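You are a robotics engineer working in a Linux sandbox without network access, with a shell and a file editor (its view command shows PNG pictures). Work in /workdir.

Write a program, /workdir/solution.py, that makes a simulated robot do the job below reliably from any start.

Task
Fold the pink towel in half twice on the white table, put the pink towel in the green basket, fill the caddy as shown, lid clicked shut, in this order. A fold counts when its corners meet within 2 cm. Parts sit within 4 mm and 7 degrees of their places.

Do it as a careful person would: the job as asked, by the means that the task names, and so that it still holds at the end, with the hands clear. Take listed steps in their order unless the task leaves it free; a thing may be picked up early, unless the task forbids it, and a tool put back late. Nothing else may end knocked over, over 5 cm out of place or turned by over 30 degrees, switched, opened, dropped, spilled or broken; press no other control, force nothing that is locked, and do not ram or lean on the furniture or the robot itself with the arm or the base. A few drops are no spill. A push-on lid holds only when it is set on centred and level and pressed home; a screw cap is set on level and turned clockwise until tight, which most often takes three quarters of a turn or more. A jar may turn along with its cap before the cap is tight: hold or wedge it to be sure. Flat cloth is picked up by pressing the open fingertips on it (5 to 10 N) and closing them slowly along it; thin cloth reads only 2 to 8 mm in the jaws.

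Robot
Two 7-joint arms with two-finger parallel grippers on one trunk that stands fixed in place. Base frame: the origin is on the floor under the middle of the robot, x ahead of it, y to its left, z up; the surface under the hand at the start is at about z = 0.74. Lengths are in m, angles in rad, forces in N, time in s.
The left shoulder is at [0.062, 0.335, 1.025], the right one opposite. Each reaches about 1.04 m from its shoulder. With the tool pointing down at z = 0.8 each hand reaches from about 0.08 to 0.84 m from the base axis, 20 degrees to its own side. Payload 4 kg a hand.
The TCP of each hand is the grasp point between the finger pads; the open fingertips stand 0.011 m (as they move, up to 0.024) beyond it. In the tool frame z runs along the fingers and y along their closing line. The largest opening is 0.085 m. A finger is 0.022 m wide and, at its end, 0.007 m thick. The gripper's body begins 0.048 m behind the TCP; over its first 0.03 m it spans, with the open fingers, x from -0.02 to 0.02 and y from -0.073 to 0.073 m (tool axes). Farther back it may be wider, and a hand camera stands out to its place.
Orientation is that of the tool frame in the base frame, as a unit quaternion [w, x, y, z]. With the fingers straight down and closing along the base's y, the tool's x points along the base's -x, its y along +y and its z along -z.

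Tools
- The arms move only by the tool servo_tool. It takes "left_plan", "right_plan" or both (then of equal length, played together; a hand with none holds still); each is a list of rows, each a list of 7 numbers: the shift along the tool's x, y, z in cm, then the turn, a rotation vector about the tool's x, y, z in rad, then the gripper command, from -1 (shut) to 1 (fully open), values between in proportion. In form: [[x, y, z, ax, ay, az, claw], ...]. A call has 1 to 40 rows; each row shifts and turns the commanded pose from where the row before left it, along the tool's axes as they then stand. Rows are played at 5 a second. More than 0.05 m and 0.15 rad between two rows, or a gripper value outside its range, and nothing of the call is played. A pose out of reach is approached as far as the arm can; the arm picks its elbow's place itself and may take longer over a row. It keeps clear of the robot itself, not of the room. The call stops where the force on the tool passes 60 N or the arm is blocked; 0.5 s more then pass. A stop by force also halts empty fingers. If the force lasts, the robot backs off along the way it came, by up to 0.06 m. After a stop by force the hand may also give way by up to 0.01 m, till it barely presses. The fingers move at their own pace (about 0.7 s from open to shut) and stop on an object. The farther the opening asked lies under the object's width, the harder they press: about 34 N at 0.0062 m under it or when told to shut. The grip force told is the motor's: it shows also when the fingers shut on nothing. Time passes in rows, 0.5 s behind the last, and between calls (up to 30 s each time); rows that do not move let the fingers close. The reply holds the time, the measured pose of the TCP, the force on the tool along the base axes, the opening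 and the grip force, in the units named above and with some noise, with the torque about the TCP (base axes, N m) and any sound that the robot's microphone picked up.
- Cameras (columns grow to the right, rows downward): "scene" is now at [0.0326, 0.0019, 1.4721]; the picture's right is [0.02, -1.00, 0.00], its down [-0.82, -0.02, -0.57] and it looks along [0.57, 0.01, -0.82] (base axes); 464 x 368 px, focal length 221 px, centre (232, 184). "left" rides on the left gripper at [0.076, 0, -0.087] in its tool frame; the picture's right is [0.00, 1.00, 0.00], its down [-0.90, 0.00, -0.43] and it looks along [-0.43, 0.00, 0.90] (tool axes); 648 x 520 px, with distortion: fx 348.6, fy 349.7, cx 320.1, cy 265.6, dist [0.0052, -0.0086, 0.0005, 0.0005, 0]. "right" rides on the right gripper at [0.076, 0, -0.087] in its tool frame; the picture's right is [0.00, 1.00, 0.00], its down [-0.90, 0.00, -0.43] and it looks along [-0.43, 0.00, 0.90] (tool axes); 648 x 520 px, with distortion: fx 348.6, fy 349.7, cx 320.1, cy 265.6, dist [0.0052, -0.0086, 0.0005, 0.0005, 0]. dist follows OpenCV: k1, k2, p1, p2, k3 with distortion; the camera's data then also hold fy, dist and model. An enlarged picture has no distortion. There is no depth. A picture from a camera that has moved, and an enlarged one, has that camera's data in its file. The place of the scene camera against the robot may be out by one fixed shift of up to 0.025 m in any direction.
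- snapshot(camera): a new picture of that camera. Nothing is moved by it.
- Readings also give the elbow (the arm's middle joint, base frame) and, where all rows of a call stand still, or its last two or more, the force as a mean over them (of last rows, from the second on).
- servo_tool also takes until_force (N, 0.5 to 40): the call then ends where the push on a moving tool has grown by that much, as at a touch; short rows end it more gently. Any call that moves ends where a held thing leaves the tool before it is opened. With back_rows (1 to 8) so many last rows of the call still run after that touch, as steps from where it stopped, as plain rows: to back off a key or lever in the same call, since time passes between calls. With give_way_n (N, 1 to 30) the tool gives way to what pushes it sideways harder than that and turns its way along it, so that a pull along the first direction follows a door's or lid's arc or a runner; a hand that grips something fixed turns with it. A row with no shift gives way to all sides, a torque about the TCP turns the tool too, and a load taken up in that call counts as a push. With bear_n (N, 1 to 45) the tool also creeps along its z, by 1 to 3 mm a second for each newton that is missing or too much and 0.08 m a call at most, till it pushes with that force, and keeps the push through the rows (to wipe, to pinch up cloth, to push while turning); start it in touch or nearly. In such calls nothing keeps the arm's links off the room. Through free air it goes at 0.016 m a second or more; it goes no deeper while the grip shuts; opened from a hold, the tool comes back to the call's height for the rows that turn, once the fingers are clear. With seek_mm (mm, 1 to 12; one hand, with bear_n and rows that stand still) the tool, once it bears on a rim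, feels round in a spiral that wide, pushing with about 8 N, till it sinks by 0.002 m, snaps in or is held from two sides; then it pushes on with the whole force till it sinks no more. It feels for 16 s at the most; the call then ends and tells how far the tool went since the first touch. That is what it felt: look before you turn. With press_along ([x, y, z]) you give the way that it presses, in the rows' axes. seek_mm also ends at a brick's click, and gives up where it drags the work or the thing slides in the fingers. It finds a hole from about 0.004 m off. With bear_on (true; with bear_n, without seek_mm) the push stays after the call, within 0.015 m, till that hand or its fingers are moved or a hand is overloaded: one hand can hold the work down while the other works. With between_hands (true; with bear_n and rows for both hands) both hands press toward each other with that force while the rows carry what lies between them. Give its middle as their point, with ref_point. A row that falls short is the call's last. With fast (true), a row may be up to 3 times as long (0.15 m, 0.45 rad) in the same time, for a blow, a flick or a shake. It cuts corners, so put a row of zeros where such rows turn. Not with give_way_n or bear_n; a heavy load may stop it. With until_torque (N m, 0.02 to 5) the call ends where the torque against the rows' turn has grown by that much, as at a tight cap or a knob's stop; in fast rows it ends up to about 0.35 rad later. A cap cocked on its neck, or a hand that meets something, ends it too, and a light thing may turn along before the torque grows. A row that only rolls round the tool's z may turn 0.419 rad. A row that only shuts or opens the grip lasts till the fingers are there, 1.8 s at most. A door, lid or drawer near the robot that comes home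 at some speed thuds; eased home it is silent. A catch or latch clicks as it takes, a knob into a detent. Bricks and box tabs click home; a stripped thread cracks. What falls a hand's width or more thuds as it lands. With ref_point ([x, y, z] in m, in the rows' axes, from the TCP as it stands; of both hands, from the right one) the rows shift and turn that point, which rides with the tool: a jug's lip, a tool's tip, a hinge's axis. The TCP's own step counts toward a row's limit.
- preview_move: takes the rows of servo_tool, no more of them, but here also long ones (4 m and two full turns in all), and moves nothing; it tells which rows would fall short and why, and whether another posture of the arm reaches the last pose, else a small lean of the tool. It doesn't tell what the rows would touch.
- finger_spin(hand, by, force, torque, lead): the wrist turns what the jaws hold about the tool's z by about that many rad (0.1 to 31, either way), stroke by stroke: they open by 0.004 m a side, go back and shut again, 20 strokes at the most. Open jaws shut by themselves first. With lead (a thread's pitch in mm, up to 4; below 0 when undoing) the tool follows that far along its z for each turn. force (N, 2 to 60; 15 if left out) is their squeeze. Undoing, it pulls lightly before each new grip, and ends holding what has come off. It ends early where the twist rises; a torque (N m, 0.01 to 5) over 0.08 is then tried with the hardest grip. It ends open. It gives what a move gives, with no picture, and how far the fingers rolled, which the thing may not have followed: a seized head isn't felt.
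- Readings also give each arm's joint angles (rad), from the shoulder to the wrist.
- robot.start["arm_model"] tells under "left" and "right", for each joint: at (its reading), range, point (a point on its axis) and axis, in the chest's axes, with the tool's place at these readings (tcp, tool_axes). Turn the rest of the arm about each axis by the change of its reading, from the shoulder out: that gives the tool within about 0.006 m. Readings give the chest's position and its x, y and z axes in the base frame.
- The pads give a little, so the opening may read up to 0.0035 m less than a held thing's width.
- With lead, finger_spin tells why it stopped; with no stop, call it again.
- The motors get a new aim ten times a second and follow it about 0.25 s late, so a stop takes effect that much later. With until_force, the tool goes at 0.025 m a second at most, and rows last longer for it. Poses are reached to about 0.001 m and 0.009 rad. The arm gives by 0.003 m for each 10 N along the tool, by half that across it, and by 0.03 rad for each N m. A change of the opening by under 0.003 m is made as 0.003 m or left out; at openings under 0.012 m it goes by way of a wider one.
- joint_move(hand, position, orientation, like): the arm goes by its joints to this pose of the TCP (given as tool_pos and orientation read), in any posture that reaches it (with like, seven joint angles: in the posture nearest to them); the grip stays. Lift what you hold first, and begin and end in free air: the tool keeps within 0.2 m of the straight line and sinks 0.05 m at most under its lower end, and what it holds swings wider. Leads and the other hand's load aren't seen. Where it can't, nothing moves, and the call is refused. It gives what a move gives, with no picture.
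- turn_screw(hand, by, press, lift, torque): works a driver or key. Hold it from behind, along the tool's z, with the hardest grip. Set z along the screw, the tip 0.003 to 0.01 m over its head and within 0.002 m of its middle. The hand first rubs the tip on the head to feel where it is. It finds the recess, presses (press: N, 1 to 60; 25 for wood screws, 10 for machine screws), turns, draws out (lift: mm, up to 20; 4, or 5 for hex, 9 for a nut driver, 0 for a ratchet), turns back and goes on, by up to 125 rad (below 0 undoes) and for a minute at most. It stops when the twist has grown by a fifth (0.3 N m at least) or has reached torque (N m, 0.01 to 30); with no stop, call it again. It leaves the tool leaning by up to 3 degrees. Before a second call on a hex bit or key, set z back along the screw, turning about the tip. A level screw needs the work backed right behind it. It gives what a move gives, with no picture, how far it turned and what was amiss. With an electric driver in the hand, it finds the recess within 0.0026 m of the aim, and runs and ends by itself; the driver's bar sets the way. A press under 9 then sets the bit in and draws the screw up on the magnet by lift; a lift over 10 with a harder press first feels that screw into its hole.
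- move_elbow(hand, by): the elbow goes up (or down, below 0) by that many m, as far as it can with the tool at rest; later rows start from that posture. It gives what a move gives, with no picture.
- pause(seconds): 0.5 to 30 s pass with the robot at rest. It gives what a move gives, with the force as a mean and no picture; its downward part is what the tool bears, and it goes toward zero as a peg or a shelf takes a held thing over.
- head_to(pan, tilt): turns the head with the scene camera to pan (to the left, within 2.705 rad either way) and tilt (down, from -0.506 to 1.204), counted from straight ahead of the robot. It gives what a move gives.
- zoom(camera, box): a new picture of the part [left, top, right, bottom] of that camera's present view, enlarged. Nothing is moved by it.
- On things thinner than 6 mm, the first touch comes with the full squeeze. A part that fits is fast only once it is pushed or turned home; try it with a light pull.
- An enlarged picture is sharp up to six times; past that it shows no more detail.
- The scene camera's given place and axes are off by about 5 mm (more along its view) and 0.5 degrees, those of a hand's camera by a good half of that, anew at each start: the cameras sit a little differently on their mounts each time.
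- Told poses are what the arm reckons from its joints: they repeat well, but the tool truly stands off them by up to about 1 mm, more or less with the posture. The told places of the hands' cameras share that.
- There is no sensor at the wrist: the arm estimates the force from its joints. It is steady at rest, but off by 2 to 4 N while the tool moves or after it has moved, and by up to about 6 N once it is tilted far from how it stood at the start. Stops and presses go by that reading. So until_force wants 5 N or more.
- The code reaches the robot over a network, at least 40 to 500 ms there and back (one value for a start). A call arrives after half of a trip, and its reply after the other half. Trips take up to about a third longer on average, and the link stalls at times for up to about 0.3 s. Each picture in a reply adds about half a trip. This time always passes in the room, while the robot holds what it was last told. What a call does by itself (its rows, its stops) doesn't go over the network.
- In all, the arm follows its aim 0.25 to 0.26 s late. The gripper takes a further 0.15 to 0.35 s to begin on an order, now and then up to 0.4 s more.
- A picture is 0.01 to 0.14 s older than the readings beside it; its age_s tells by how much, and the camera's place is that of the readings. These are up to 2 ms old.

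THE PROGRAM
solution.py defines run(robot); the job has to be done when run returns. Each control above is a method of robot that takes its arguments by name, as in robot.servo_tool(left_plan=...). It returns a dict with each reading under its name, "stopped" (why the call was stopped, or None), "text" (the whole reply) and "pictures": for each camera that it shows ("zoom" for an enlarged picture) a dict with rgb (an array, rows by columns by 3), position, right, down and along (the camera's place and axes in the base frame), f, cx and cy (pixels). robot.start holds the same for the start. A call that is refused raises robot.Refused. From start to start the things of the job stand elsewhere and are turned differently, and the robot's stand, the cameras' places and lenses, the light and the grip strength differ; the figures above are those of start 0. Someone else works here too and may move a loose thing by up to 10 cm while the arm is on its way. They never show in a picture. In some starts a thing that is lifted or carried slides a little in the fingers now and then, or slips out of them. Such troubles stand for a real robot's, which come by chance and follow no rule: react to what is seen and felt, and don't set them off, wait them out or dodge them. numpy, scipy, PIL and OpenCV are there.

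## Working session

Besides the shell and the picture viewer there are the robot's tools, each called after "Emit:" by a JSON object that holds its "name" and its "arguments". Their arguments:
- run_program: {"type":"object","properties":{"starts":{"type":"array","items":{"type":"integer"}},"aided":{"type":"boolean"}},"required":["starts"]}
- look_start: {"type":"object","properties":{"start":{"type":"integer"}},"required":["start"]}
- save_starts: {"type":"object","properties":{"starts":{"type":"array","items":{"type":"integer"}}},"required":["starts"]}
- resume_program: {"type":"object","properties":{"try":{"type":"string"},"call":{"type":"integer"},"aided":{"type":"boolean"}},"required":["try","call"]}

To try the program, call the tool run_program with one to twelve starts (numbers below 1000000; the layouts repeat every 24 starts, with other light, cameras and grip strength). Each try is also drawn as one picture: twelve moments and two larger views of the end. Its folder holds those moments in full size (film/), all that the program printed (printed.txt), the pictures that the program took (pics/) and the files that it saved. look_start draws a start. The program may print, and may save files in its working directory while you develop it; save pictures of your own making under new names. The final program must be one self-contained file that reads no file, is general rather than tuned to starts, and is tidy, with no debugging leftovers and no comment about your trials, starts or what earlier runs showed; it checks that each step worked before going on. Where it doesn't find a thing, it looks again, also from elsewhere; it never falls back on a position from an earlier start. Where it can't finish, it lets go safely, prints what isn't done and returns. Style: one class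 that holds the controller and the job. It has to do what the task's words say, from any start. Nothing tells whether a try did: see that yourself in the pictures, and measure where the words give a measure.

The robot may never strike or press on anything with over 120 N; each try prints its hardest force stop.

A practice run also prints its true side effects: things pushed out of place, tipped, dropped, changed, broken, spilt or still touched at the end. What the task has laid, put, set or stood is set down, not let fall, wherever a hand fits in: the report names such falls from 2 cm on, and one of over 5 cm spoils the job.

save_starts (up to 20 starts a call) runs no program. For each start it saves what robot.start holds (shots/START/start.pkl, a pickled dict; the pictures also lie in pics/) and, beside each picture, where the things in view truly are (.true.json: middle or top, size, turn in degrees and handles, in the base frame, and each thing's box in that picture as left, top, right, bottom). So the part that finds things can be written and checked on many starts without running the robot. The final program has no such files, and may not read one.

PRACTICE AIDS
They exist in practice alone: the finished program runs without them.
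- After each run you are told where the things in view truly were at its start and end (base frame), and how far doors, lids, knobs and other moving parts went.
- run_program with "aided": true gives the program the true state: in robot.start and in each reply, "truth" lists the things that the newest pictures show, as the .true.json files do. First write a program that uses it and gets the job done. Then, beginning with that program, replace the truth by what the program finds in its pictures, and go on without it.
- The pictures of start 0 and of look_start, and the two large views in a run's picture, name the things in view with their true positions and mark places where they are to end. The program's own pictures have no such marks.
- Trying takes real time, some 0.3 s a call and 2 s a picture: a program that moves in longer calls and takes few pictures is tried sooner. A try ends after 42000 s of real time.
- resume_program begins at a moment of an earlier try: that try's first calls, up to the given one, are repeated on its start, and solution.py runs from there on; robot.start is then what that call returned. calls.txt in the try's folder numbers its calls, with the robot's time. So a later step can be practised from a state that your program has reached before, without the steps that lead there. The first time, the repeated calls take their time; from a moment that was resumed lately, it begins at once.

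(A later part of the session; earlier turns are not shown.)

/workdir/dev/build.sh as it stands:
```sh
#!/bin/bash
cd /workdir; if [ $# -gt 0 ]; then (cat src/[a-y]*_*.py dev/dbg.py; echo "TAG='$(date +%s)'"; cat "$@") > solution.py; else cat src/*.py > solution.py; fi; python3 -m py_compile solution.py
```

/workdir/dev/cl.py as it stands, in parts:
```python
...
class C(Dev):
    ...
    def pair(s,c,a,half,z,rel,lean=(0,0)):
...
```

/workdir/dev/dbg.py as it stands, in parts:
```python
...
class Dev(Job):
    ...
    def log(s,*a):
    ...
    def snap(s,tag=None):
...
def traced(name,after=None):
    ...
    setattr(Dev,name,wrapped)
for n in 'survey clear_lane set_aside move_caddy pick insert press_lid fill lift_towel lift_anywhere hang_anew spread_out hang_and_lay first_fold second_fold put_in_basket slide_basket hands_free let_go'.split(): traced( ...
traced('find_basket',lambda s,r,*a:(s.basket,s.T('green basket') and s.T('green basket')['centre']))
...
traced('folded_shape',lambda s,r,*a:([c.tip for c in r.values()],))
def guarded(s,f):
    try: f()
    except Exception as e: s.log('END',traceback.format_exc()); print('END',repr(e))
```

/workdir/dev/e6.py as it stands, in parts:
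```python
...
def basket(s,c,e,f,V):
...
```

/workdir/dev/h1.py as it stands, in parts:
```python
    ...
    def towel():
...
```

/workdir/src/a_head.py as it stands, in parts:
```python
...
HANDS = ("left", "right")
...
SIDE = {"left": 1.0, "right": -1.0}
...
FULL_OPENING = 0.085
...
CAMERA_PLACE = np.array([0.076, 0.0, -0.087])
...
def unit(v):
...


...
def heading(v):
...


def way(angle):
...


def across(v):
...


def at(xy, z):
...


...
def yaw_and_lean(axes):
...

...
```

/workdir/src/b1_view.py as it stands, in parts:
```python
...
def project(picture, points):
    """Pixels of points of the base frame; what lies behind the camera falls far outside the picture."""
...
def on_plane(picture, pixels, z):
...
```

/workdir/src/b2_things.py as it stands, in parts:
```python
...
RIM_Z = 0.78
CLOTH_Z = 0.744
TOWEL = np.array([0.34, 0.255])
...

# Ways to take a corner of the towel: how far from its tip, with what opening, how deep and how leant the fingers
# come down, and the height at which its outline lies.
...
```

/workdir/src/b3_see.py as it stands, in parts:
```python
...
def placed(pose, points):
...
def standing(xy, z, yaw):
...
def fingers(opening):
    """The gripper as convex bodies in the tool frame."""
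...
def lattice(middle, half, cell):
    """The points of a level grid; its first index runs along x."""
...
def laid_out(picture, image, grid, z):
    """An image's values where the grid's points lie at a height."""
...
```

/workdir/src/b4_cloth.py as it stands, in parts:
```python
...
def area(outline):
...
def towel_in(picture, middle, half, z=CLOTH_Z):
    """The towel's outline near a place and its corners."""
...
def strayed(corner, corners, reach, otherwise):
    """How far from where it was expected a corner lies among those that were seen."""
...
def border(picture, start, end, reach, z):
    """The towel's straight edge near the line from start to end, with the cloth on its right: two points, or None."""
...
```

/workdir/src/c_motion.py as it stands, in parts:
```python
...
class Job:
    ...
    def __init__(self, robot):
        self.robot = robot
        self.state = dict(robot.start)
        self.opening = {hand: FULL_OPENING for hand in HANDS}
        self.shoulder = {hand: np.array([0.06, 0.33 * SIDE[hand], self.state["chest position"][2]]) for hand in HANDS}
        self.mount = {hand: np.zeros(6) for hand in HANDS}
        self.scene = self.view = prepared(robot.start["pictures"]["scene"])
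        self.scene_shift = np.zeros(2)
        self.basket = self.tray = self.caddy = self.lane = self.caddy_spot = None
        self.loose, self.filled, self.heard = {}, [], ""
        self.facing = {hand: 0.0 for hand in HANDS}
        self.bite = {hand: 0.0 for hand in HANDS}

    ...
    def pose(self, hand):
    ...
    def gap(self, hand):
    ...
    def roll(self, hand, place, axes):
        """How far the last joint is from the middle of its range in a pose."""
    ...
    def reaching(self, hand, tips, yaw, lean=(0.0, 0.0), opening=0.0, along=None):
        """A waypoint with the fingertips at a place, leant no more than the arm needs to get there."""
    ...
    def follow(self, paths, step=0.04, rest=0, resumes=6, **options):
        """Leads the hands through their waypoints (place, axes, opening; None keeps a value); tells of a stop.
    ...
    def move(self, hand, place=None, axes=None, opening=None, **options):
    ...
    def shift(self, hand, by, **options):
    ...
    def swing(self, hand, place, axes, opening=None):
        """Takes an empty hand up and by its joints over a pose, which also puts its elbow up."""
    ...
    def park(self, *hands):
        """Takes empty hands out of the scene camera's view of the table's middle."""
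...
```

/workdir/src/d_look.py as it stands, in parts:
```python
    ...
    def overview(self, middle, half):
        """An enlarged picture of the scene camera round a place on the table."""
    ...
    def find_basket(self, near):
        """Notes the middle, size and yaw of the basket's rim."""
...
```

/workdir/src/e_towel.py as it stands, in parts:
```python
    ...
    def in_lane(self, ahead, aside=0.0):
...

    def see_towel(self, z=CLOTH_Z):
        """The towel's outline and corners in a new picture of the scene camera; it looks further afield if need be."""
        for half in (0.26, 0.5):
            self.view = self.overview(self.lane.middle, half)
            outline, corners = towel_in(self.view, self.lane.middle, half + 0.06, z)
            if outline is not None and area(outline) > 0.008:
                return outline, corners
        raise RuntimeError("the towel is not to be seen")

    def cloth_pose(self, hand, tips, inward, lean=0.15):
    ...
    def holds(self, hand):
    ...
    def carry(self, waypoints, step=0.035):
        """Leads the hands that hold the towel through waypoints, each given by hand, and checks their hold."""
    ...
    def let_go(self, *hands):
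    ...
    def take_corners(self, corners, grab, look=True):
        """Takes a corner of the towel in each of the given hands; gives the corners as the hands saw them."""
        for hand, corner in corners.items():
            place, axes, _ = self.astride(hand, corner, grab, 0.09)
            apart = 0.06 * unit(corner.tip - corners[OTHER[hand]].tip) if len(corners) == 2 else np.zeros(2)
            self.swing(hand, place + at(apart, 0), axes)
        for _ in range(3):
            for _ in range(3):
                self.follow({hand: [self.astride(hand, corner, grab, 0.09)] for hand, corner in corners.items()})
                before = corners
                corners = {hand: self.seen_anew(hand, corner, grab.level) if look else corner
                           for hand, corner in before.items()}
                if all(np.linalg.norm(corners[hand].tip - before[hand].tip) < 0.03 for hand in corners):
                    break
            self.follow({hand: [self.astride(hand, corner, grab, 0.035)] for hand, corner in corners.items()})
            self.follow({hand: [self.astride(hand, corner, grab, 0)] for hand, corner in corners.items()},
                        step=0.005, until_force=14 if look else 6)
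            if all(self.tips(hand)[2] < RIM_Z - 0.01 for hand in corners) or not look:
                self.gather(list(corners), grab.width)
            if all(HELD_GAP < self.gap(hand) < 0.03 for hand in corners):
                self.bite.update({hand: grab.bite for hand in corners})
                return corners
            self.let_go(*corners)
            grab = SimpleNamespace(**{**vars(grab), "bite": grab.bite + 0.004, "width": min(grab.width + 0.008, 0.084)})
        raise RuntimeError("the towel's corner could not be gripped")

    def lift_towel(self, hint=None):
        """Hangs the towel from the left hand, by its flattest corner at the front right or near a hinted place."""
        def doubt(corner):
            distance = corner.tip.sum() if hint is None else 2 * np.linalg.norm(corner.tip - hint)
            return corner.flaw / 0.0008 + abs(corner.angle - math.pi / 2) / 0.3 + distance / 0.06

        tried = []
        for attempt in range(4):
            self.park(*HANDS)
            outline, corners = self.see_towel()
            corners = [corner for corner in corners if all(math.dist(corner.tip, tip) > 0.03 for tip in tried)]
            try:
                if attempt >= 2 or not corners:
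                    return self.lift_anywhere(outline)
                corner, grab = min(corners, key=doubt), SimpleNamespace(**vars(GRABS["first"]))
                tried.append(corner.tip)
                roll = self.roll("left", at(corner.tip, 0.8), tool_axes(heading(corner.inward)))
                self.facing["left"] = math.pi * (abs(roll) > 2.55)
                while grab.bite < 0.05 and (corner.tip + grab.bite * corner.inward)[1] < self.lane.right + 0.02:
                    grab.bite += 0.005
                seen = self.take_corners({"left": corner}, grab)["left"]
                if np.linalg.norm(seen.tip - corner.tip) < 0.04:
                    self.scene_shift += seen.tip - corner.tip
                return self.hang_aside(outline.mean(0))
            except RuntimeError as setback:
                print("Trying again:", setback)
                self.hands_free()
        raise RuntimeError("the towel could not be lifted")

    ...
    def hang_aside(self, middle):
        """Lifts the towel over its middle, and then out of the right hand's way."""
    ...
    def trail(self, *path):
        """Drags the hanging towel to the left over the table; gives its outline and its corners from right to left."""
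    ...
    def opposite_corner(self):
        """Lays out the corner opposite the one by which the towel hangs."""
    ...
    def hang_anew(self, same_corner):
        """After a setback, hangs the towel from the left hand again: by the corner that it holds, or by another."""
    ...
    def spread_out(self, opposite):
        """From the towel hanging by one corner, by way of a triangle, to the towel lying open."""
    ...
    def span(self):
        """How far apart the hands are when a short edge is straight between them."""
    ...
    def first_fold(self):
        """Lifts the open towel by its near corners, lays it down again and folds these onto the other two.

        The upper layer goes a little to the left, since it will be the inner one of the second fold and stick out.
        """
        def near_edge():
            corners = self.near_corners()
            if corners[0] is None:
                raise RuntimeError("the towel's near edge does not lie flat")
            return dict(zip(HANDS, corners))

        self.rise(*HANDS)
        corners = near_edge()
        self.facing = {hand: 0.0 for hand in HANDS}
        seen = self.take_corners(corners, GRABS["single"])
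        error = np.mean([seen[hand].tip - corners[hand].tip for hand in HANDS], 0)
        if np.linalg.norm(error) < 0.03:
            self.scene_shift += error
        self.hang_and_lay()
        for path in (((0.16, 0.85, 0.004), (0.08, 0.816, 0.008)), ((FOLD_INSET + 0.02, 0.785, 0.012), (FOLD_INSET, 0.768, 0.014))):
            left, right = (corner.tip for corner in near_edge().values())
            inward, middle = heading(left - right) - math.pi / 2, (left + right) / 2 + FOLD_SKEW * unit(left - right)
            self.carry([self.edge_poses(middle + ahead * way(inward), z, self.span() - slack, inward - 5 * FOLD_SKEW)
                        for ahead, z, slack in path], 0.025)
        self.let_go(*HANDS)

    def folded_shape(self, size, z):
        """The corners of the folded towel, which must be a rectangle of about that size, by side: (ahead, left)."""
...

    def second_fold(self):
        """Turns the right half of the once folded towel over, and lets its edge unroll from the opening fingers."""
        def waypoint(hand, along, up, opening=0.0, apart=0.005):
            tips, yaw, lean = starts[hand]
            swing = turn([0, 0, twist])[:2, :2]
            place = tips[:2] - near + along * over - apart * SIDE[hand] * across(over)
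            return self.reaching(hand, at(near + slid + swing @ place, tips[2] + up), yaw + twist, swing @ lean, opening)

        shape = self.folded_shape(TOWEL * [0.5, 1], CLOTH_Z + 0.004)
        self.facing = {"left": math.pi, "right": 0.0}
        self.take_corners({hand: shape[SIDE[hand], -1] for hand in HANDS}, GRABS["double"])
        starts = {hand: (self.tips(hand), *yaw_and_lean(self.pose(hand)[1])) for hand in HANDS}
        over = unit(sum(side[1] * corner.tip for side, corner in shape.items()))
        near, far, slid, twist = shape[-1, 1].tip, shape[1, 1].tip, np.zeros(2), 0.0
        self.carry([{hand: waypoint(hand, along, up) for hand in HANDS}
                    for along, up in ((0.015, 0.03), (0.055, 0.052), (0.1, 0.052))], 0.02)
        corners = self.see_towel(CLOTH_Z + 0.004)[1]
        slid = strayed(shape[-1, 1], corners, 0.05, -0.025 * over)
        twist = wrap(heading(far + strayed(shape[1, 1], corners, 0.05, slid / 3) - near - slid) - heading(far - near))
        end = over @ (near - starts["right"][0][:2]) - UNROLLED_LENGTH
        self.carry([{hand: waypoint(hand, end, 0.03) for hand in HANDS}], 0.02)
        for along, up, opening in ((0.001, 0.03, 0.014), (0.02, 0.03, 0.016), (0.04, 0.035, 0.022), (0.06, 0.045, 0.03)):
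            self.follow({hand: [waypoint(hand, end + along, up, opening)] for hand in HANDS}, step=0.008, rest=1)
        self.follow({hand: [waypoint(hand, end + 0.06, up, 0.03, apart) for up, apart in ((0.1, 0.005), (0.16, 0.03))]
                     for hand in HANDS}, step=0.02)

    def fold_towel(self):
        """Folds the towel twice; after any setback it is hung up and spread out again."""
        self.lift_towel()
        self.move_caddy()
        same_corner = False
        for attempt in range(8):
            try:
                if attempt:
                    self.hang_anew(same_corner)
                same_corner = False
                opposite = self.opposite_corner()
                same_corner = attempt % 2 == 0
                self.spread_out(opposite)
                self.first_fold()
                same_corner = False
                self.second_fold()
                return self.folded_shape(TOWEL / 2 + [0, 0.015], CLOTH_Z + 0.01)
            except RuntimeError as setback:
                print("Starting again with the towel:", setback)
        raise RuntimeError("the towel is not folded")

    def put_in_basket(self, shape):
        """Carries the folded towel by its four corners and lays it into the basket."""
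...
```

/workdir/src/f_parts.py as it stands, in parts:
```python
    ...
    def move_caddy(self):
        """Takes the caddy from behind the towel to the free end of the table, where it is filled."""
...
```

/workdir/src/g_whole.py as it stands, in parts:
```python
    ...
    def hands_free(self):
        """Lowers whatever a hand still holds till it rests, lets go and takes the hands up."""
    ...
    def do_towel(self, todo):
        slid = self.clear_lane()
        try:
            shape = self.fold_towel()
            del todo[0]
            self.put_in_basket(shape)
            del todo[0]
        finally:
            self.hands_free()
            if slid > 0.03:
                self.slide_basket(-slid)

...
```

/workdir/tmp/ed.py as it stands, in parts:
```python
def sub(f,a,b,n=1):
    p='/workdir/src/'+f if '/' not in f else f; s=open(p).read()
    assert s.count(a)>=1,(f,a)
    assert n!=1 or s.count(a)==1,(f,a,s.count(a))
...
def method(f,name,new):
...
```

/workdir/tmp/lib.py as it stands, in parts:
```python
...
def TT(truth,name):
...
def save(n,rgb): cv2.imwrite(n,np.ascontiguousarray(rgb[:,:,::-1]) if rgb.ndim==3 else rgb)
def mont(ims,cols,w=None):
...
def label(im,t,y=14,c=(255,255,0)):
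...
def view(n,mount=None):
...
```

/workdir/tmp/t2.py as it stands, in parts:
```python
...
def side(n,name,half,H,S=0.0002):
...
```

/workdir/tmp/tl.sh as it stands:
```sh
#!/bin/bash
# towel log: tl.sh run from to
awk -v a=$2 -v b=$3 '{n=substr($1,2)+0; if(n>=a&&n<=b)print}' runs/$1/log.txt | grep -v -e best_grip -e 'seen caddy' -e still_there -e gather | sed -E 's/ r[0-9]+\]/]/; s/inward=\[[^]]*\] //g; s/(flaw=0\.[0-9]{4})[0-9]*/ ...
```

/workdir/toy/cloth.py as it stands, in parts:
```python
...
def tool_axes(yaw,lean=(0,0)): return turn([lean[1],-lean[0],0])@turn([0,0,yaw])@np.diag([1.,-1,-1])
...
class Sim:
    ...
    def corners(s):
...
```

View /workdir/tmp/m.png

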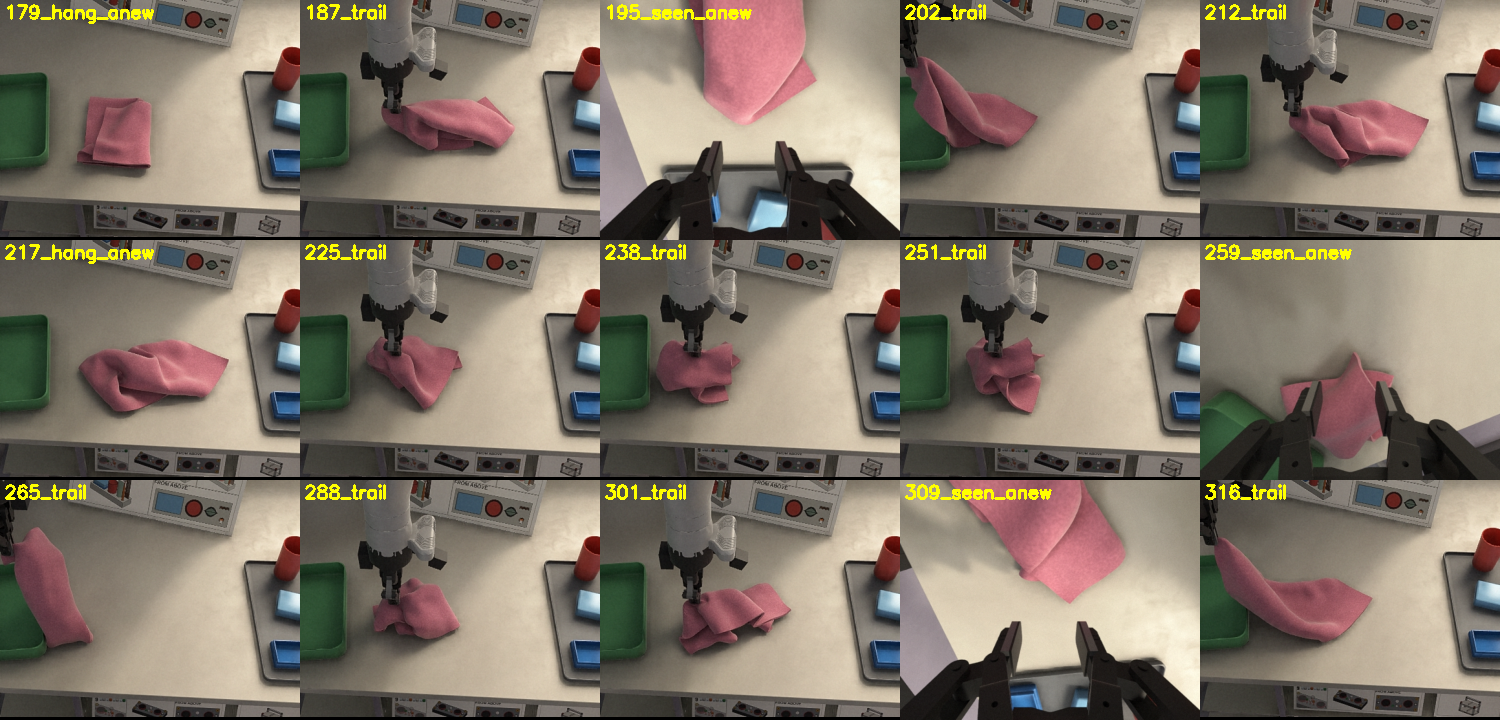

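```bash
cd /workdir && cat > tmp/t21.py <<'E'
exec(open('/workdir/tmp/lib.py').read())
ims=[]
fs=sorted(glob.glob('runs/036_start*/my/*_views.png'))
print(len(fs))
sel=[('13',326),('13',356),('2',163),('21',141),('21',420),('7',152)]
for st,call in sel:
    for f in [f for f in fs if 'start%s/'%st in f and call-6<=int(f.split('/')[-1][:3])<=call]:
        p=view(f); t=TT(p['truth'],'pink towel'); c=np.array(t['own_corners']); m=c.mean(0)
        g=lattice(m[:2]+[0.01,-0.01],0.05,0.00033)
        im=laid_out(p,p['rgb'],g,0.755)[::-1,::-1].copy()
        for q in c:
            w=on_plane(p,project(p,[q]),0.755)[0]; u=(g[-1,-1]-w[:2])/0.00033; cv2.circle(im,(int(u[1]),int(u[0])),2,(0,255,255),-1)
        ims.append(label(im,st+' '+f.split('/')[-1][:3]))
save('tmp/m.png',mont(ims,6,250))
E
python3 tmp/t21.py
```

```text
78
```

View /workdir/tmp/m.png

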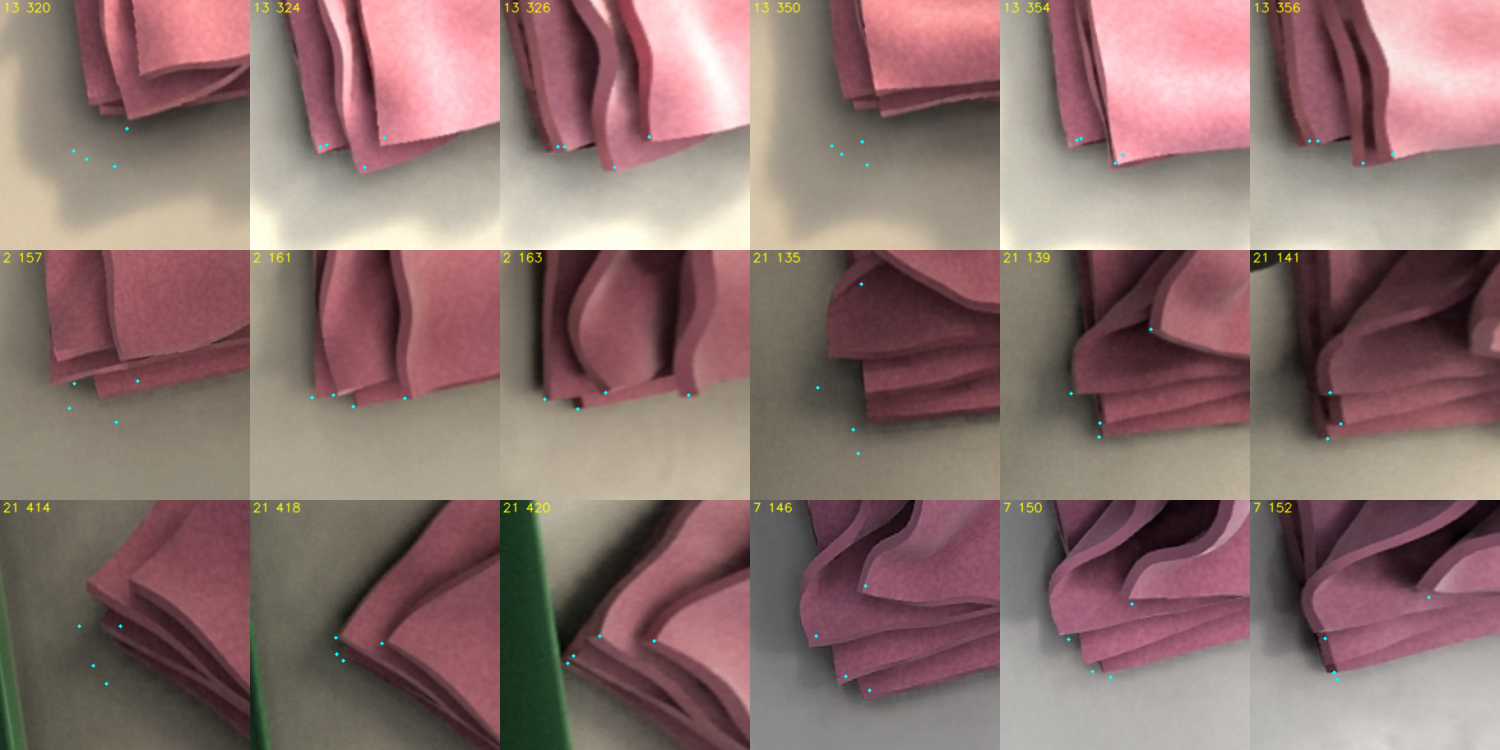

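```bash
cd /workdir && bash tmp/tl.sh 036_start13 356 380 200 | head -30; bash tmp/tl.sh 036_start21 420 445 200 | grep -v TOWEL | head -20; python3 tmp/mont.py tmp/m.png 4 370 $(for s in 13 21 2; do ls runs/036_start$s/my/*.png | tail -4 | grep -v find_basket; done; ls runs/043*/my/*.png | tail -1) ; ls runs/043*; tail -3 runs/043*/calls.txt | cut -c1-200
```

```text
[356 903s] TOWEL [0.427 0.163 0.754] [0.436 0.178 0.751] [0.436 0.175 0.745] [0.431 0.163 0.763] top 0.773 SPREAD 0.01749
[356 903s] ## nudged (2 1 0 3) A [0.436 0.175 0.745] D C B [0 3 6] [-9 -12 9] [-5 -12 18] spread 17
[359 913s] folded_shape ([0.6013 0.1931] [0.6169 0.0703] [0.4323 0.1767] [0.4404 0.0479])
[359 913s] put_in_basket {(1, 1):<tip=[0.6013 0.1931] inward=[-0.6397 -0.7687]> (1, -1):<tip=[0.6169 0.0703] inward=[-0.7687 0.6397]> (-1, 1):<tip=[0.4323 0.1767] inward=[0.7687 -0.6397]> (-1, -1):<ti
[361 916s] find_basket ([0.5175 0.4308] [0.2207 0.2501] 0.1297) (0.516 0.428 0.76)
[364 921s] seen_anew left [0.4323 0.1767] -> <tip=[0.4394 0.1806] angle=2.065 flaw=0.0024>
[367 937s] take_corners {left:<tip=[0.4394 0.1806] angle=2.065 flaw=0.0024>} gaps (0.0137) ([0.4581 0.1582 0.745])
[368 944s] carry (0.0127) ([0.4492 0.4726 0.7541])
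[368 944s] let_go left
[375 960s] TOWEL [0.411 0.464 0.752] [0.42 0.486 0.756] [0.418 0.482 0.748] [0.413 0.461 0.76] top 0.782 SPREAD 0.02596
[378 967s] ## basket (2 1 0 3) A [0.418 0.482 0.748] D C B [2 4 8] [-7 -18 4] [-5 -21 12] spread 26
[378 967s] hands_free
[378 967s] END Traceback (most recent call last):
[420 1058s] ## nudged (1 2 3 0) A [0.551 0.152 0.743] D C B [3 4 6] [10 7 18] [8 -10 21] spread 17
[423 1066s] folded_shape ([0.6878 0.0651] [0.6204 -0.0435] [0.5705 0.1654] [0.4742 0.0558])
[423 1066s] put_in_basket {(1, 1):<tip=[0.6878 0.0651] inward=[-0.989 -0.1476]> (1, -1):<tip=[0.6204 -0.0435] inward=[-0.1476 0.989]> (-1, 1):<tip=[0.5705 0.1654] inward=[0.1476 -0.989]> (-1, -1):<tip
[425 1069s] find_basket ([0.5252 0.3164] [0.2176 0.247] 0.1453) (0.527 0.315 0.76)
[428 1075s] seen_anew left [0.5705 0.1654] -> <tip=[0.5598 0.1651] angle=1.365 flaw=0.0001>
[431 1086s] take_corners {left:<tip=[0.5598 0.1651] angle=1.365 flaw=0.0001>} gaps (0.0084) ([0.5644 0.138 0.7419])
[432 1092s] carry (0.0071) ([0.4578 0.3546 0.7554])
[432 1092s] let_go left
[442 1114s] ## basket (1 2 3 0) A [0.461 0.371 0.753] D C B [-22 -11 -2] [-25 -13 8] [-18 -33 20] spread 38
[442 1114s] hands_free
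[442 1114s] END Traceback (most recent call last):
calls.txt
film
film.png
log.txt
moves.pkl
my
pics
printed.txt
solution.py
120 265.3 s move_elbow
121 266.8 s joint_move
122 267.0 s zoom
```

View /workdir/tmp/m.png

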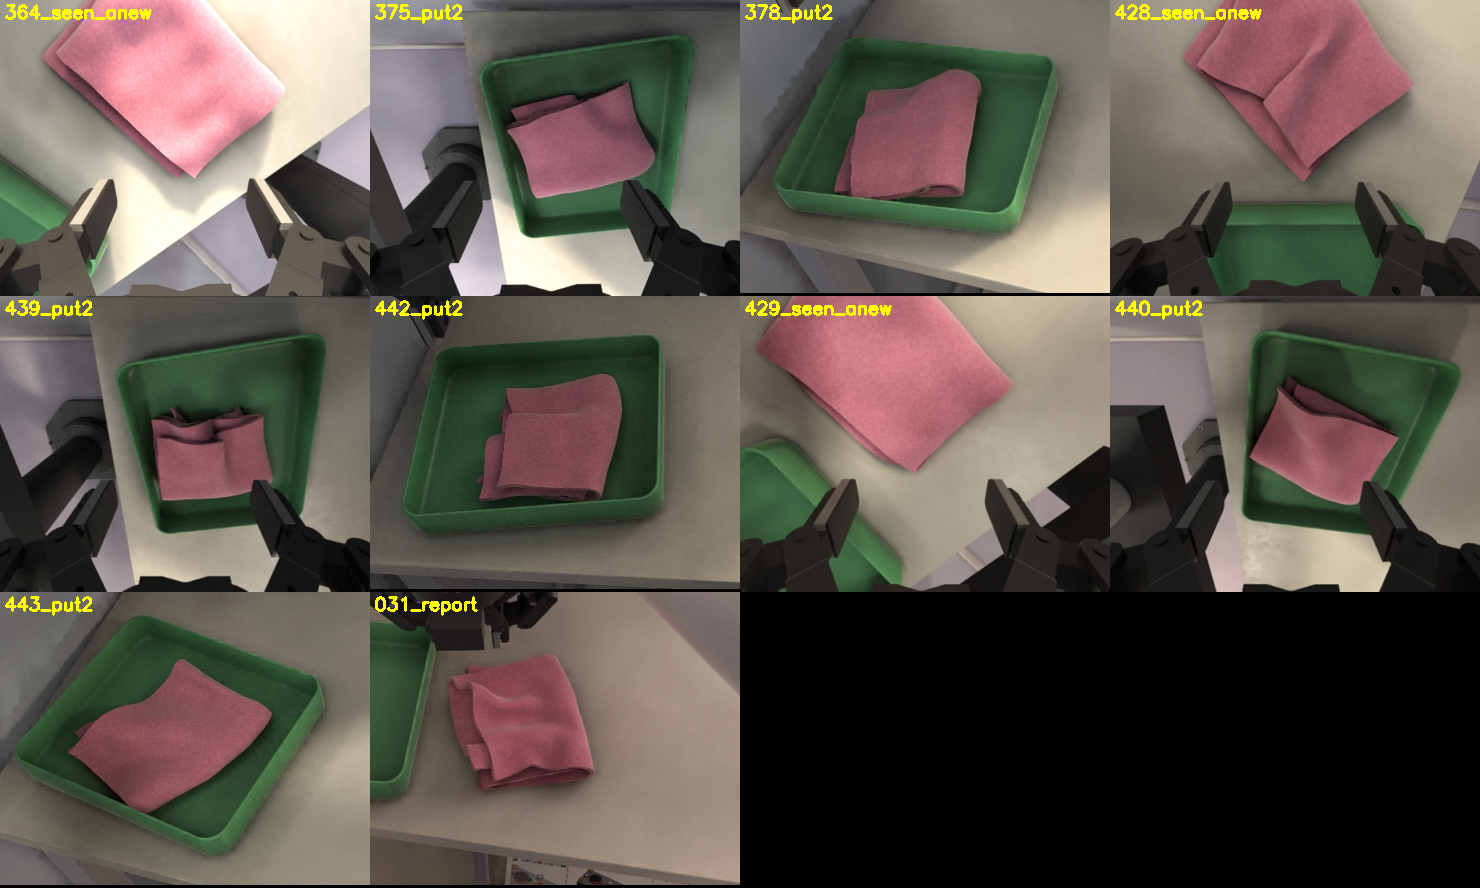

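```bash
cd /workdir && cat > tmp/t22.py <<'E'
exec(open('/workdir/tmp/lib.py').read())
rows=[]
fs=[f for r in ('026','033','036') for f in glob.glob('runs/%s_start*/my/*.png'%r) if any(k in f for k in('_trail','lift_towel','hang_anew'))]
print(len(fs))
for f in fs:
    p=view(f); t=TT(p['truth'],'pink towel')
    if t is None: continue
    c=np.array(t['own_corners']); o,cs=towel_in(p,c[:,:2].mean(0),0.3)
    w=on_plane(p,project(p,c),CLOTH_Z)[:,:2]
    for k in cs:
        d=np.linalg.norm(w-k.tip,axis=1); i=d.argmin()
        rows.append((k.angle,k.flaw,d[i],c[i,2],np.sort(d)[1],'trail' in f))
R=np.array(rows); np.save('tmp/corners.npy',R)
good=(R[:,2]<0.022)
print(len(R),good.mean())
for lo,hi in((0,1.1),(1.1,1.3),(1.3,1.42),(1.42,1.5),(1.5,1.64),(1.64,1.72),(1.72,1.85),(1.85,2.0),(2,3)):
    print(lo,hi,end=': ')
    for a,b in((0,.0003),(.0003,.0005),(.0005,.0008),(.0008,.0013),(.0013,1)):
        m=(R[:,0]>=lo)&(R[:,0]<hi)&(R[:,1]>=a)&(R[:,1]<b); print('%3d/%3d'%((good&m).sum(),m.sum()),end='  ')
    print()
E
python3 tmp/t22.py
```

```text
237
1064 0.3308270676691729
0 1.1:   0/  0    0/  3    3/  7    2/ 17   24/106  
1.1 1.3:   1/  1    0/  0    3/ 12   10/ 15   22/ 51  
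1.3 1.42:   4/  4    6/  8    2/  4    5/  9   10/ 23  
1.42 1.5:  11/ 13    8/ 12    2/  9    6/ 12    5/ 21  
1.5 1.64:  41/ 54   39/ 61   10/ 22    4/ 12    9/ 24  
1.64 1.72:  17/ 21   13/ 33    4/ 20    2/  9    5/ 22  
1.72 1.85:   7/ 21    4/ 21    3/ 14    4/ 15    4/ 29  
1.85 2.0:   0/  4    1/ 22    2/ 18    6/ 27   11/ 36  
2 3:   0/ 17    5/ 48    3/ 54    4/ 47   30/ 86  
```

```bash
cd /workdir && cp -r src tmp/src_ctx9 && python3 - <<'E'
exec(open('tmp/ed.py').read())
f='src/b2_things.py'
s=open(f).read()
a=s.index('# Ways to take a corner'); 
s=s[:a]+'''# Ways to take a corner of the towel: how far from its tip, with what opening and how leant the fingers come down,
# how deep and how hard, the height under which they have to get, and the height at which its outline lies.
ACROSS = {"depth": 0.738, "force": 14, "ceiling": 0.77, "level": CLOTH_Z, "leans": {"left": 0.15, "right": 0.15}}
GRABS = {name: SimpleNamespace(**{**ACROSS, **values}) for name, values in {
    "first": {"bite": 0.02, "width": 0.045, "depth": 0.7405, "leans": {"left": 0.0}},
    "top": {"bite": 0.042, "width": 0.04, "depth": 0.744, "force": 6, "ceiling": 0.82, "leans": {"left": 0.0}},
    "single": {"bite": 0.016, "width": 0.058},
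    "double": {"bite": 0.019, "width": 0.068, "level": 0.747, "leans": {"left": 0.0, "right": 0.3}},
    "stack": {"bite": 0.028, "width": 0.084, "level": 0.752}}.items()}
LANE_MARGINS = (0.042, 0.022)
HELD_GAP = 0.0013
FOLD_INSET = 0.015
FOLD_SKEW = 0.01
FOLD_SLACK = 0.014


'''
open(f,'w').write(s)
f='src/e_towel.py'
sub(f,'''                        step=0.005, until_force=14 if look else 6)
            if all(self.tips(hand)[2] < RIM_Z - 0.01 for hand in corners) or not look:''','''                        step=0.005, until_force=grab.force)
            if all(self.tips(hand)[2] < grab.ceiling for hand in corners):''')
method(f,'see_towel','''    def see_towel(self, z=CLOTH_Z):
        """The towel's outline and corners in a new picture of the scene camera; it looks further afield if need be."""
        for half in (0.26, 0.5):
            self.view = self.overview(self.lane.middle, half)
            outline, corners = towel_in(self.view, self.lane.middle, half + 0.06, z)
            if outline is not None and area(outline) > 0.008 and np.abs(outline.mean(0) - self.lane.middle).max() < half:
                return outline, corners
        raise RuntimeError("the towel is not to be seen")
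''')
method(f,'lift_towel','''    def lift_towel(self, hint=None, top_layer=False):
        """Hangs the towel from the left hand, by its flattest corner at the front right or near a hinted place."""
        def doubt(corner):
            distance = corner.tip.sum() if hint is None else np.linalg.norm(corner.tip - hint)
            return corner.flaw / 0.0007 + abs(corner.angle - 1.54) / 0.2 + distance / 0.06

        tried = []
        for attempt in range(5):
            self.park(*HANDS)
            outline, corners = self.see_towel()
            corners = [corner for corner in corners if all(math.dist(corner.tip, tip) > 0.03 for tip in tried)]
            try:
                if attempt >= 2 or not corners:
                    corner = SimpleNamespace(tip=outline.mean(0) + [0, GRABS["top"].bite], inward=way(-math.pi / 2))
                    return self.lift_by(corner, GRABS["top"], outline.mean(0), look=False)
                corner = min(corners, key=doubt)
                tried.append(corner.tip)
                return self.lift_by(corner, GRABS["top" if top_layer else "first"], outline.mean(0))
            except RuntimeError as setback:
                print("Trying again:", setback)
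                self.hands_free()
        raise RuntimeError("the towel could not be lifted")
''')
method(f,'lift_anywhere','''    def lift_by(self, corner, grab, middle, look=True):
        grab = SimpleNamespace(**vars(grab))
        self.facing["left"] = math.pi * (abs(self.roll("left", at(corner.tip, 0.8), tool_axes(heading(corner.inward)))) > 2.55)
        while grab.bite < 0.05 and (corner.tip + grab.bite * corner.inward)[1] < self.lane.right + 0.02:
            grab.bite += 0.005
        seen = self.take_corners({"left": corner}, grab, look)["left"]
        if np.linalg.norm(seen.tip - corner.tip) < 0.04:
            self.scene_shift += seen.tip - corner.tip
        self.hang_aside(middle)
''')
method(f,'hang_anew','''    def hang_anew(self, same_corner, top_layer):
        """After a setback, hangs the towel from the left hand again: by the corner that it holds, or by another."""
        self.follow({"right": [(None, None, max(0.04, self.gap("right")))]}, rest=2)
        self.shift("right", [-0.01, -0.05, 0.06], step=0.025)
        self.park("right")
        if self.stack is not None:
            corner, self.stack = self.stack, None
            return self.lift_by(corner, GRABS["top"], corner.tip + 0.1 * corner.inward, look=False)
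        hint = self.in_lane(0.0, 0.12) if top_layer else None
        if self.holds("left"):
            self.hang_aside(self.in_lane(0.12))
            if same_corner:
                return None
            outline = self.trail((-0.13, 1.11), (0.11, 0.8))[0]
            hint = outline[np.argmin(outline[:, 1])]
        self.let_go("left")
        return self.lift_towel(hint, top_layer)
''')
sub(f,'''        for path in (((0.16, 0.85, 0.004), (0.08, 0.816, 0.008)), ((FOLD_INSET + 0.02, 0.785, 0.012), (FOLD_INSET, 0.768, 0.014))):''','''        for path in (((0.16, 0.85, 0.3), (0.08, 0.816, 0.6)), ((FOLD_INSET + 0.02, 0.785, 0.9), (FOLD_INSET, 0.768, 1))):''')
sub(f,'self.span() - slack, inward - 5 * FOLD_SKEW)','self.span() - slack * FOLD_SLACK, inward)')
method(f,'second_fold','''    def lying_half(self, half):
        """Notes where the lying half's near left corner is and how it is turned; gives its width at both ends."""
        picture, ahead = self.picture("right"), way(half.yaw)
        edge = border(picture, half.corner + 0.015 * ahead, half.corner + 0.14 * ahead, half.doubt, 0.747)
        if edge is None:
            raise RuntimeError("the towel's left edge is not to be seen")
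        half.yaw, half.doubt = heading(edge[1] - edge[0]), 0.02
        ahead, over = way(half.yaw), across(way(half.yaw))
        near = border(picture, edge[0] - 0.015 * ahead - 0.12 * over, edge[0] - 0.015 * ahead, 0.025, 0.745)
        half.corner = edge[0] + ahead * (-0.015 if near is None else (near.mean(0) - edge[0]) @ ahead)
        bend = border(picture, edge[1] - 0.135 * over, edge[0] - 0.135 * over, 0.045, 0.754)
        return None if bend is None else (edge - bend[::-1]) @ over

    def second_fold(self):
        """Turns the right half over till the bend lies in the middle, and strokes its edge out with the opening fingers.

        On the way the hands turn their jaws across the bend. Gives the lower half's near left corner.
        """
        def waypoints(along, z, share=1.0, opening=0.0, apart=0.0):
            ahead, found = way(half.yaw), {}
            for hand, (forward, yaw, lean) in starts.items():
                place = half.corner + (forward + apart * (hand == "left")) * ahead + (along - short[hand]) * across(ahead)
                lean = lean + min(2 * share, 1) * (0.3 * ahead - lean) * (hand == "right")
                found[hand] = self.reaching(hand, at(place, z), yaw + share * (half.yaw - first_yaw + SIDE[hand] * math.pi / 4),
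                                            lean, opening)
            return found

        shape = self.folded_shape(TOWEL * [0.5, 1], CLOTH_Z + 0.004)
        self.facing = {"left": math.pi, "right": 0.0}
        seen = self.take_corners({hand: shape[SIDE[hand], -1] for hand in HANDS}, GRABS["double"])
        over = unit(sum(side[1] * corner.tip for side, corner in shape.items()))
        first_yaw, short = heading(over) - math.pi / 2, {"left": 0.088, "right": 0.08}
        starts = {hand: ((self.tips(hand)[:2] - seen["right"].tip) @ way(first_yaw) - 0.002 * SIDE[hand],
                         *yaw_and_lean(self.pose(hand)[1])) for hand in HANDS}
        half = SimpleNamespace(corner=shape[-1, 1].tip - 0.02 * over, yaw=first_yaw, doubt=0.04)
        half.corner = half.corner + way(first_yaw) * ((seen["right"].tip - half.corner) @ way(first_yaw))
        wanted = np.array([math.dist(shape[end, 1].tip, shape[end, -1].tip) / 2 - 0.003 for end in (-1, 1)])
        start = short["right"] - (half.corner - self.tips("right")[:2]) @ over
        self.carry([waypoints(start + 0.015, 0.77, 0.0), waypoints(start + 0.055, 0.8, 0.3), waypoints(-0.04, 0.81, 0.7),
                    waypoints(-0.012, 0.8)], 0.02)
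        self.lying_half(half)
        for _ in range(3):
            self.carry([waypoints(0.0, 0.795)], 0.015)
            widths = self.lying_half(half)
            if widths is None or np.abs(widths - wanted).max() < 0.002:
                break
            for hand, lack in zip(("right", "left"), np.clip(2 * (widths - wanted), -0.02, 0.02)):
                short[hand] -= lack
        self.carry([waypoints(0.024, 0.764, apart=0.006)], 0.01)
        self.follow({hand: [waypoint] for hand, waypoint in waypoints(0.025, 0.764, 1, 0.016, 0.007).items()}, rest=2)
        path = [waypoints(0.052, 0.769, 1, 0.025, 0.018), waypoints(0.079, 0.789, 1, 0.035, 0.028),
                waypoints(0.079, 0.86, 1, 0.035, 0.04)]
        self.follow({hand: [waypoint[hand] for waypoint in path] for hand in HANDS}, step=0.01)
        self.shift("right", [-0.02, -0.14, 0.1])
        return SimpleNamespace(tip=half.corner, inward=way(half.yaw - math.pi / 4))
''')
method(f,'fold_towel','''    def corner_view(self, corner):
        """A picture from straight above a corner of the folded towel."""
        place, axes, _ = self.reaching("left", at(corner.tip - [0, CAMERA_PLACE[0]], 0.86), math.pi / 2, opening=FULL_OPENING)
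        self.swing("left", place, axes, FULL_OPENING)
        self.move("left", place, axes)
        return self.picture("left")

    def check_corners(self, corner, limit):
        """Finds the folded towel's open corner near a place, and checks that its layers meet there."""
        picture = self.corner_view(corner)
        outline, corners = towel_in(picture, corner.tip + 0.04 * corner.inward, 0.13, 0.752)
        self.stack = SimpleNamespace(tip=corner.tip + strayed(corner, corners, 0.05, np.zeros(2)), inward=corner.inward)
        return self.stack

    def fold_and_stow(self):
        """Folds the towel twice and lays it into the basket; after any setback it is hung up and spread out again."""
        self.lift_towel()
        self.move_caddy()
        same_corner, top_layer = False, False
        for attempt in range(10):
            try:
                if attempt:
                    self.hang_anew(same_corner, top_layer)
                same_corner, top_layer = False, attempt % 3 == 2
                opposite = self.opposite_corner()
                same_corner, top_layer = attempt % 2 == 0, False
                self.spread_out(opposite)
                self.first_fold()
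                same_corner, top_layer = False, True
                corner = self.second_fold()
                self.park("right")
                corner = self.check_corners(corner, 0.02)
                return self.check_corners(self.put_in_basket(corner), 0.02)
            except RuntimeError as setback:
                print("Starting again with the towel:", setback)
        raise RuntimeError("the towel is not folded")
''')
method(f,'put_in_basket','''    def put_in_basket(self, corner):
        """Carries the folded towel by its four corners and lays it into the basket; gives where these then lie."""
        self.find_basket(self.basket[0])
        middle, _, yaw = self.basket
        self.facing["left"], self.stack = 0.0, None
        corner = self.take_corners({"left": corner}, GRABS["stack"])["left"]
        tips, inward = self.tips("left")[:2], yaw - math.pi / 4
        end = placed(standing(middle, 0, yaw), [-0.055, 0.048, 0])[:2]
        self.carry([{"left": self.reaching("left", at(place, z), angle, (0.1, 0.0))} for place, z, angle in (
            (tips + 0.02 * corner.inward, 0.8, heading(corner.inward)), (tips + 0.07 * corner.inward, 0.98, inward),
            (end + 0.17 * way(inward), 0.98, inward), (end + 0.16 * way(inward), 0.93, inward),
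            (end + 0.03 * way(inward), 0.8, inward), (end, 0.757, inward))], 0.028)
        self.let_go("left")
        return SimpleNamespace(tip=end - self.bite["left"] * way(inward), inward=way(inward))
''')
sub('src/c_motion.py','self.basket = self.tray = self.caddy = self.lane = self.caddy_spot = None','self.basket = self.tray = self.caddy = self.lane = self.caddy_spot = self.stack = None')
sub('src/g_whole.py','''            shape = self.fold_towel()
            del todo[0]
            self.put_in_basket(shape)
            del todo[0]
''','''            self.fold_and_stow()
            del todo[:2]
''')
sub('dev/dbg.py','lift_towel lift_anywhere hang_anew','lift_towel lift_by hang_anew')
sub('dev/dbg.py',"def guarded(s,f):","traced('lying_half',lambda s,r,h:(h.corner,h.yaw,None if r is None else r*1000))\ntraced('check_corners',lambda s,r,*a:(r,))\ndef guarded(s,f):")
E
cat > dev/tw.py <<'E'
def K(s): return np.array(s.known['pink towel']['own_corners'])
def name_corners(s):
    c=K(s); o=np.argsort(-c[:,1]); l=sorted(o[:2],key=lambda i:c[i,2]); pair={0:1,1:0,2:3,3:2}
    s.ids=[l[0],l[1],pair[l[1]],pair[l[0]]]
def spread(c): return max(math.dist(a[:2],b[:2]) for a in c for b in c)
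def report(s,tag):
    c=K(s)[s.ids]
    if tag=='fold1': s.log('##',tag,'D-A',((c[1]-c[0])*1000).round(),'C-B',((c[2]-c[3])*1000).round(),'AB %.0f'%(1000*math.dist(c[0],c[3])))
    else: s.log('##',tag,'A',c[0],'D C B',*[((x-c[0])*1000).round() for x in c[1:]],'spread %.0f'%(1000*spread(c)))
    return c
RUN=int(os.getcwd().split('/')[-1].split('_')[0]) if os.getcwd().split('/')[-1][:3].isdigit() else 0
def state9(s):
    s.lane=SimpleNamespace(left=.2035,right=-.205,front=.395,middle=np.array([.545,.0335])); s.basket=(np.array([.505,.336]),np.array([.218,.247]),.07); s.scene_shift=np.array([.003,.006])
E
cat > dev/h9.py <<'E'
def run(robot):
    s=Dev(robot); state9(s)
    def go():
        s.snap(); name_corners(s); report(s,'fold1'); s.log('ids',[int(i) for i in s.ids])
        c=s.second_fold(); s.park('right'); c=s.check_corners(c,0.02); report(s,'fold2'); s.park('left'); s.overview(s.lane.middle,0.17)
        c=s.check_corners(s.put_in_basket(c),0.02); report(s,'basket')
    guarded(s,go)
E
cat tmp/names.py | head -30; dev/build.sh dev/tw.py dev/h9.py && python3 tmp/names.py
```

```text
import ast,sys,builtins,re
s=open('/workdir/solution.py').read(); t=ast.parse(s)
defs=set(dir(builtins))
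for n in ast.walk(t):
    if isinstance(n,(ast.FunctionDef,ast.ClassDef)): defs.add(n.name)
    elif isinstance(n,ast.Name) and isinstance(n.ctx,ast.Store): defs.add(n.id)
    elif isinstance(n,ast.arg): defs.add(n.arg)
    elif isinstance(n,ast.alias): defs.add((n.asname or n.name).split('.')[0])
    elif isinstance(n,ast.ExceptHandler) and n.name: defs.add(n.name)
used={n.id for n in ast.walk(t) if isinstance(n,ast.Name) and isinstance(n.ctx,ast.Load)}
print('undefined',used-defs)
meth={n.name for c in t.body if isinstance(c,ast.ClassDef) for n in c.body if isinstance(n,ast.FunctionDef)}
st={n.attr for n in ast.walk(t) if isinstance(n,ast.Attribute) and isinstance(n.ctx,ast.Store)}
ld={n.attr for n in ast.walk(t) if isinstance(n,ast.Attribute) and isinstance(n.ctx,ast.Load) and isinstance(n.value,ast.Name) and n.value.id in('self','s')}
print('unknown attrs',ld-meth-st)
top={n.name for n in t.body if isinstance(n,ast.FunctionDef)}|{x.id for n in t.body if isinstance(n,ast.Assign) for x in n.targets if isinstance(x,ast.Name)}
print('unused',top-used-{'run'},meth-ld-{'__init__'})
undefined {'UNROLLED_LENGTH'}
unknown attrs {'check_corners'}
unused {'on_plane', 'border', 'RUN', 'FOLD_SLACK', 'TAG'} {'work'}Traceback (most recent call last):
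  File "<stdin>", line 27, in <module>
  File "<string>", line 8, in method
FileNotFoundError: [Errno 2] No such file or directory: '/workdir/src/src/e_towel.py'
```

Emit:
{"name": "resume_program", "arguments": {"try": "026_start9", "call": 92, "aided": true}}

```text
start 9: the program ran to its end; ended at 247 s after 13 calls; force stops 0; side effects: hand towel is still touched; picture: runs/044_start9/film.png
truly, at the start (base frame, m): pink towel middle [0.523, -0.013, 0.76], its own corners [[0.555, -0.006, 0.743], [0.455, 0.068, 0.746], [0.465, -0.153, 0.743], [0.629, -0.038, 0.806]], 37% lying open; white table top [0.78, -0.31, 0.74], turned -90.0 degrees; green basket top [0.505, 0.333, 0.744], turned -86.0 degrees; wash caddy middle [0.641, -0.076, 0.758], turned -145.0 degrees; blue soap dish middle [0.481, -0.28, 0.754], turned -103.0 degrees; yellow soap middle [0.456, -0.39, 0.757], turned -103.0 degrees; red tooth mug middle [0.676, -0.297, 0.788], turned -130.0 degrees; toothpaste tube middle [0.674, -0.391, 0.806], turned -39.0 degrees; wooden comb middle [0.6, -0.425, 0.819], turned -103.0 degrees; orange toothbrush middle [0.649, -0.452, 0.833], turned -103.0 degrees; soap dish lid middle [0.578, -0.294, 0.755], turned 168.0 degrees; grey toiletries tray middle [0.561, -0.355, 0.762], turned -103.0 degrees; green basket middle [0.505, 0.333, 0.76], turned -86.0 degrees
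truly, at the end (base frame, m): pink towel middle [0.539, 0.049, 0.764], its own corners [[0.472, -0.007, 0.819], [0.443, 0.115, 0.749], [0.443, 0.118, 0.743], [0.473, -0.003, 0.791]], 29% lying open; green basket top [0.505, 0.333, 0.744], turned -86.0 degrees; wash caddy middle [0.466, -0.698, 0.758], turned -90.0 degrees; blue soap dish middle [0.481, -0.28, 0.754], turned -103.0 degrees; yellow soap middle [0.456, -0.39, 0.757], turned -103.0 degrees; red tooth mug middle [0.676, -0.297, 0.788], turned -130.0 degrees; toothpaste tube middle [0.674, -0.391, 0.806], turned -39.0 degrees; wooden comb middle [0.6, -0.425, 0.819], turned -103.0 degrees; orange toothbrush middle [0.649, -0.452, 0.833], turned -103.0 degrees; soap dish lid middle [0.578, -0.294, 0.755], turned 168.0 degrees; wash caddy leaflet middle [0.92, -0.036, 0.873], turned -88.0 degrees; green basket middle [0.505, 0.333, 0.76], turned -86.0 degrees; grey toiletries tray middle [0.561, -0.355, 0.762], turned -103.0 degrees
END NameError("name 'UNROLLED_LENGTH' is not defined")
```

```bash
cd /workdir && cat tmp/ed.py; sed -i "s#'/workdir/src/'+#'/workdir/src/'+(lambda f:f.replace('src/',''))#" /dev/null; grep -n 'until_force=grab.force' src/e_towel.py; grep -n FOLD_SLACK src/*.py
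```

```text
def sub(f,a,b,n=1):
    p='/workdir/src/'+f if '/' not in f else f; s=open(p).read()
    assert s.count(a)>=1,(f,a)
    assert n!=1 or s.count(a)==1,(f,a,s.count(a))
    open(p,'w').write(s.replace(a,b))
def method(f,name,new):
    import re
    p='/workdir/src/'+f; s=open(p).read()
    m=re.search(r'^( *)def '+name+r'\(',s,re.M); ind=m[1]
    o=s.index('\n',m.end())+1
    e=re.search(r'^ {0,%d}[^ \n]'%len(ind),s[o:],re.M)
    end=o+e.start() if e else len(s)
    tail=s[m.start():end]; trail=tail[len(tail.rstrip('\n')):]
    open(p,'w').write(s[:m.start()]+(new.strip('\n')+trail if new.strip() else '')+s[end:])
90:                        step=0.005, until_force=grab.force)
src/b2_things.py:111:FOLD_SLACK = 0.014sed: couldn't edit /dev/null: not a regular file
```

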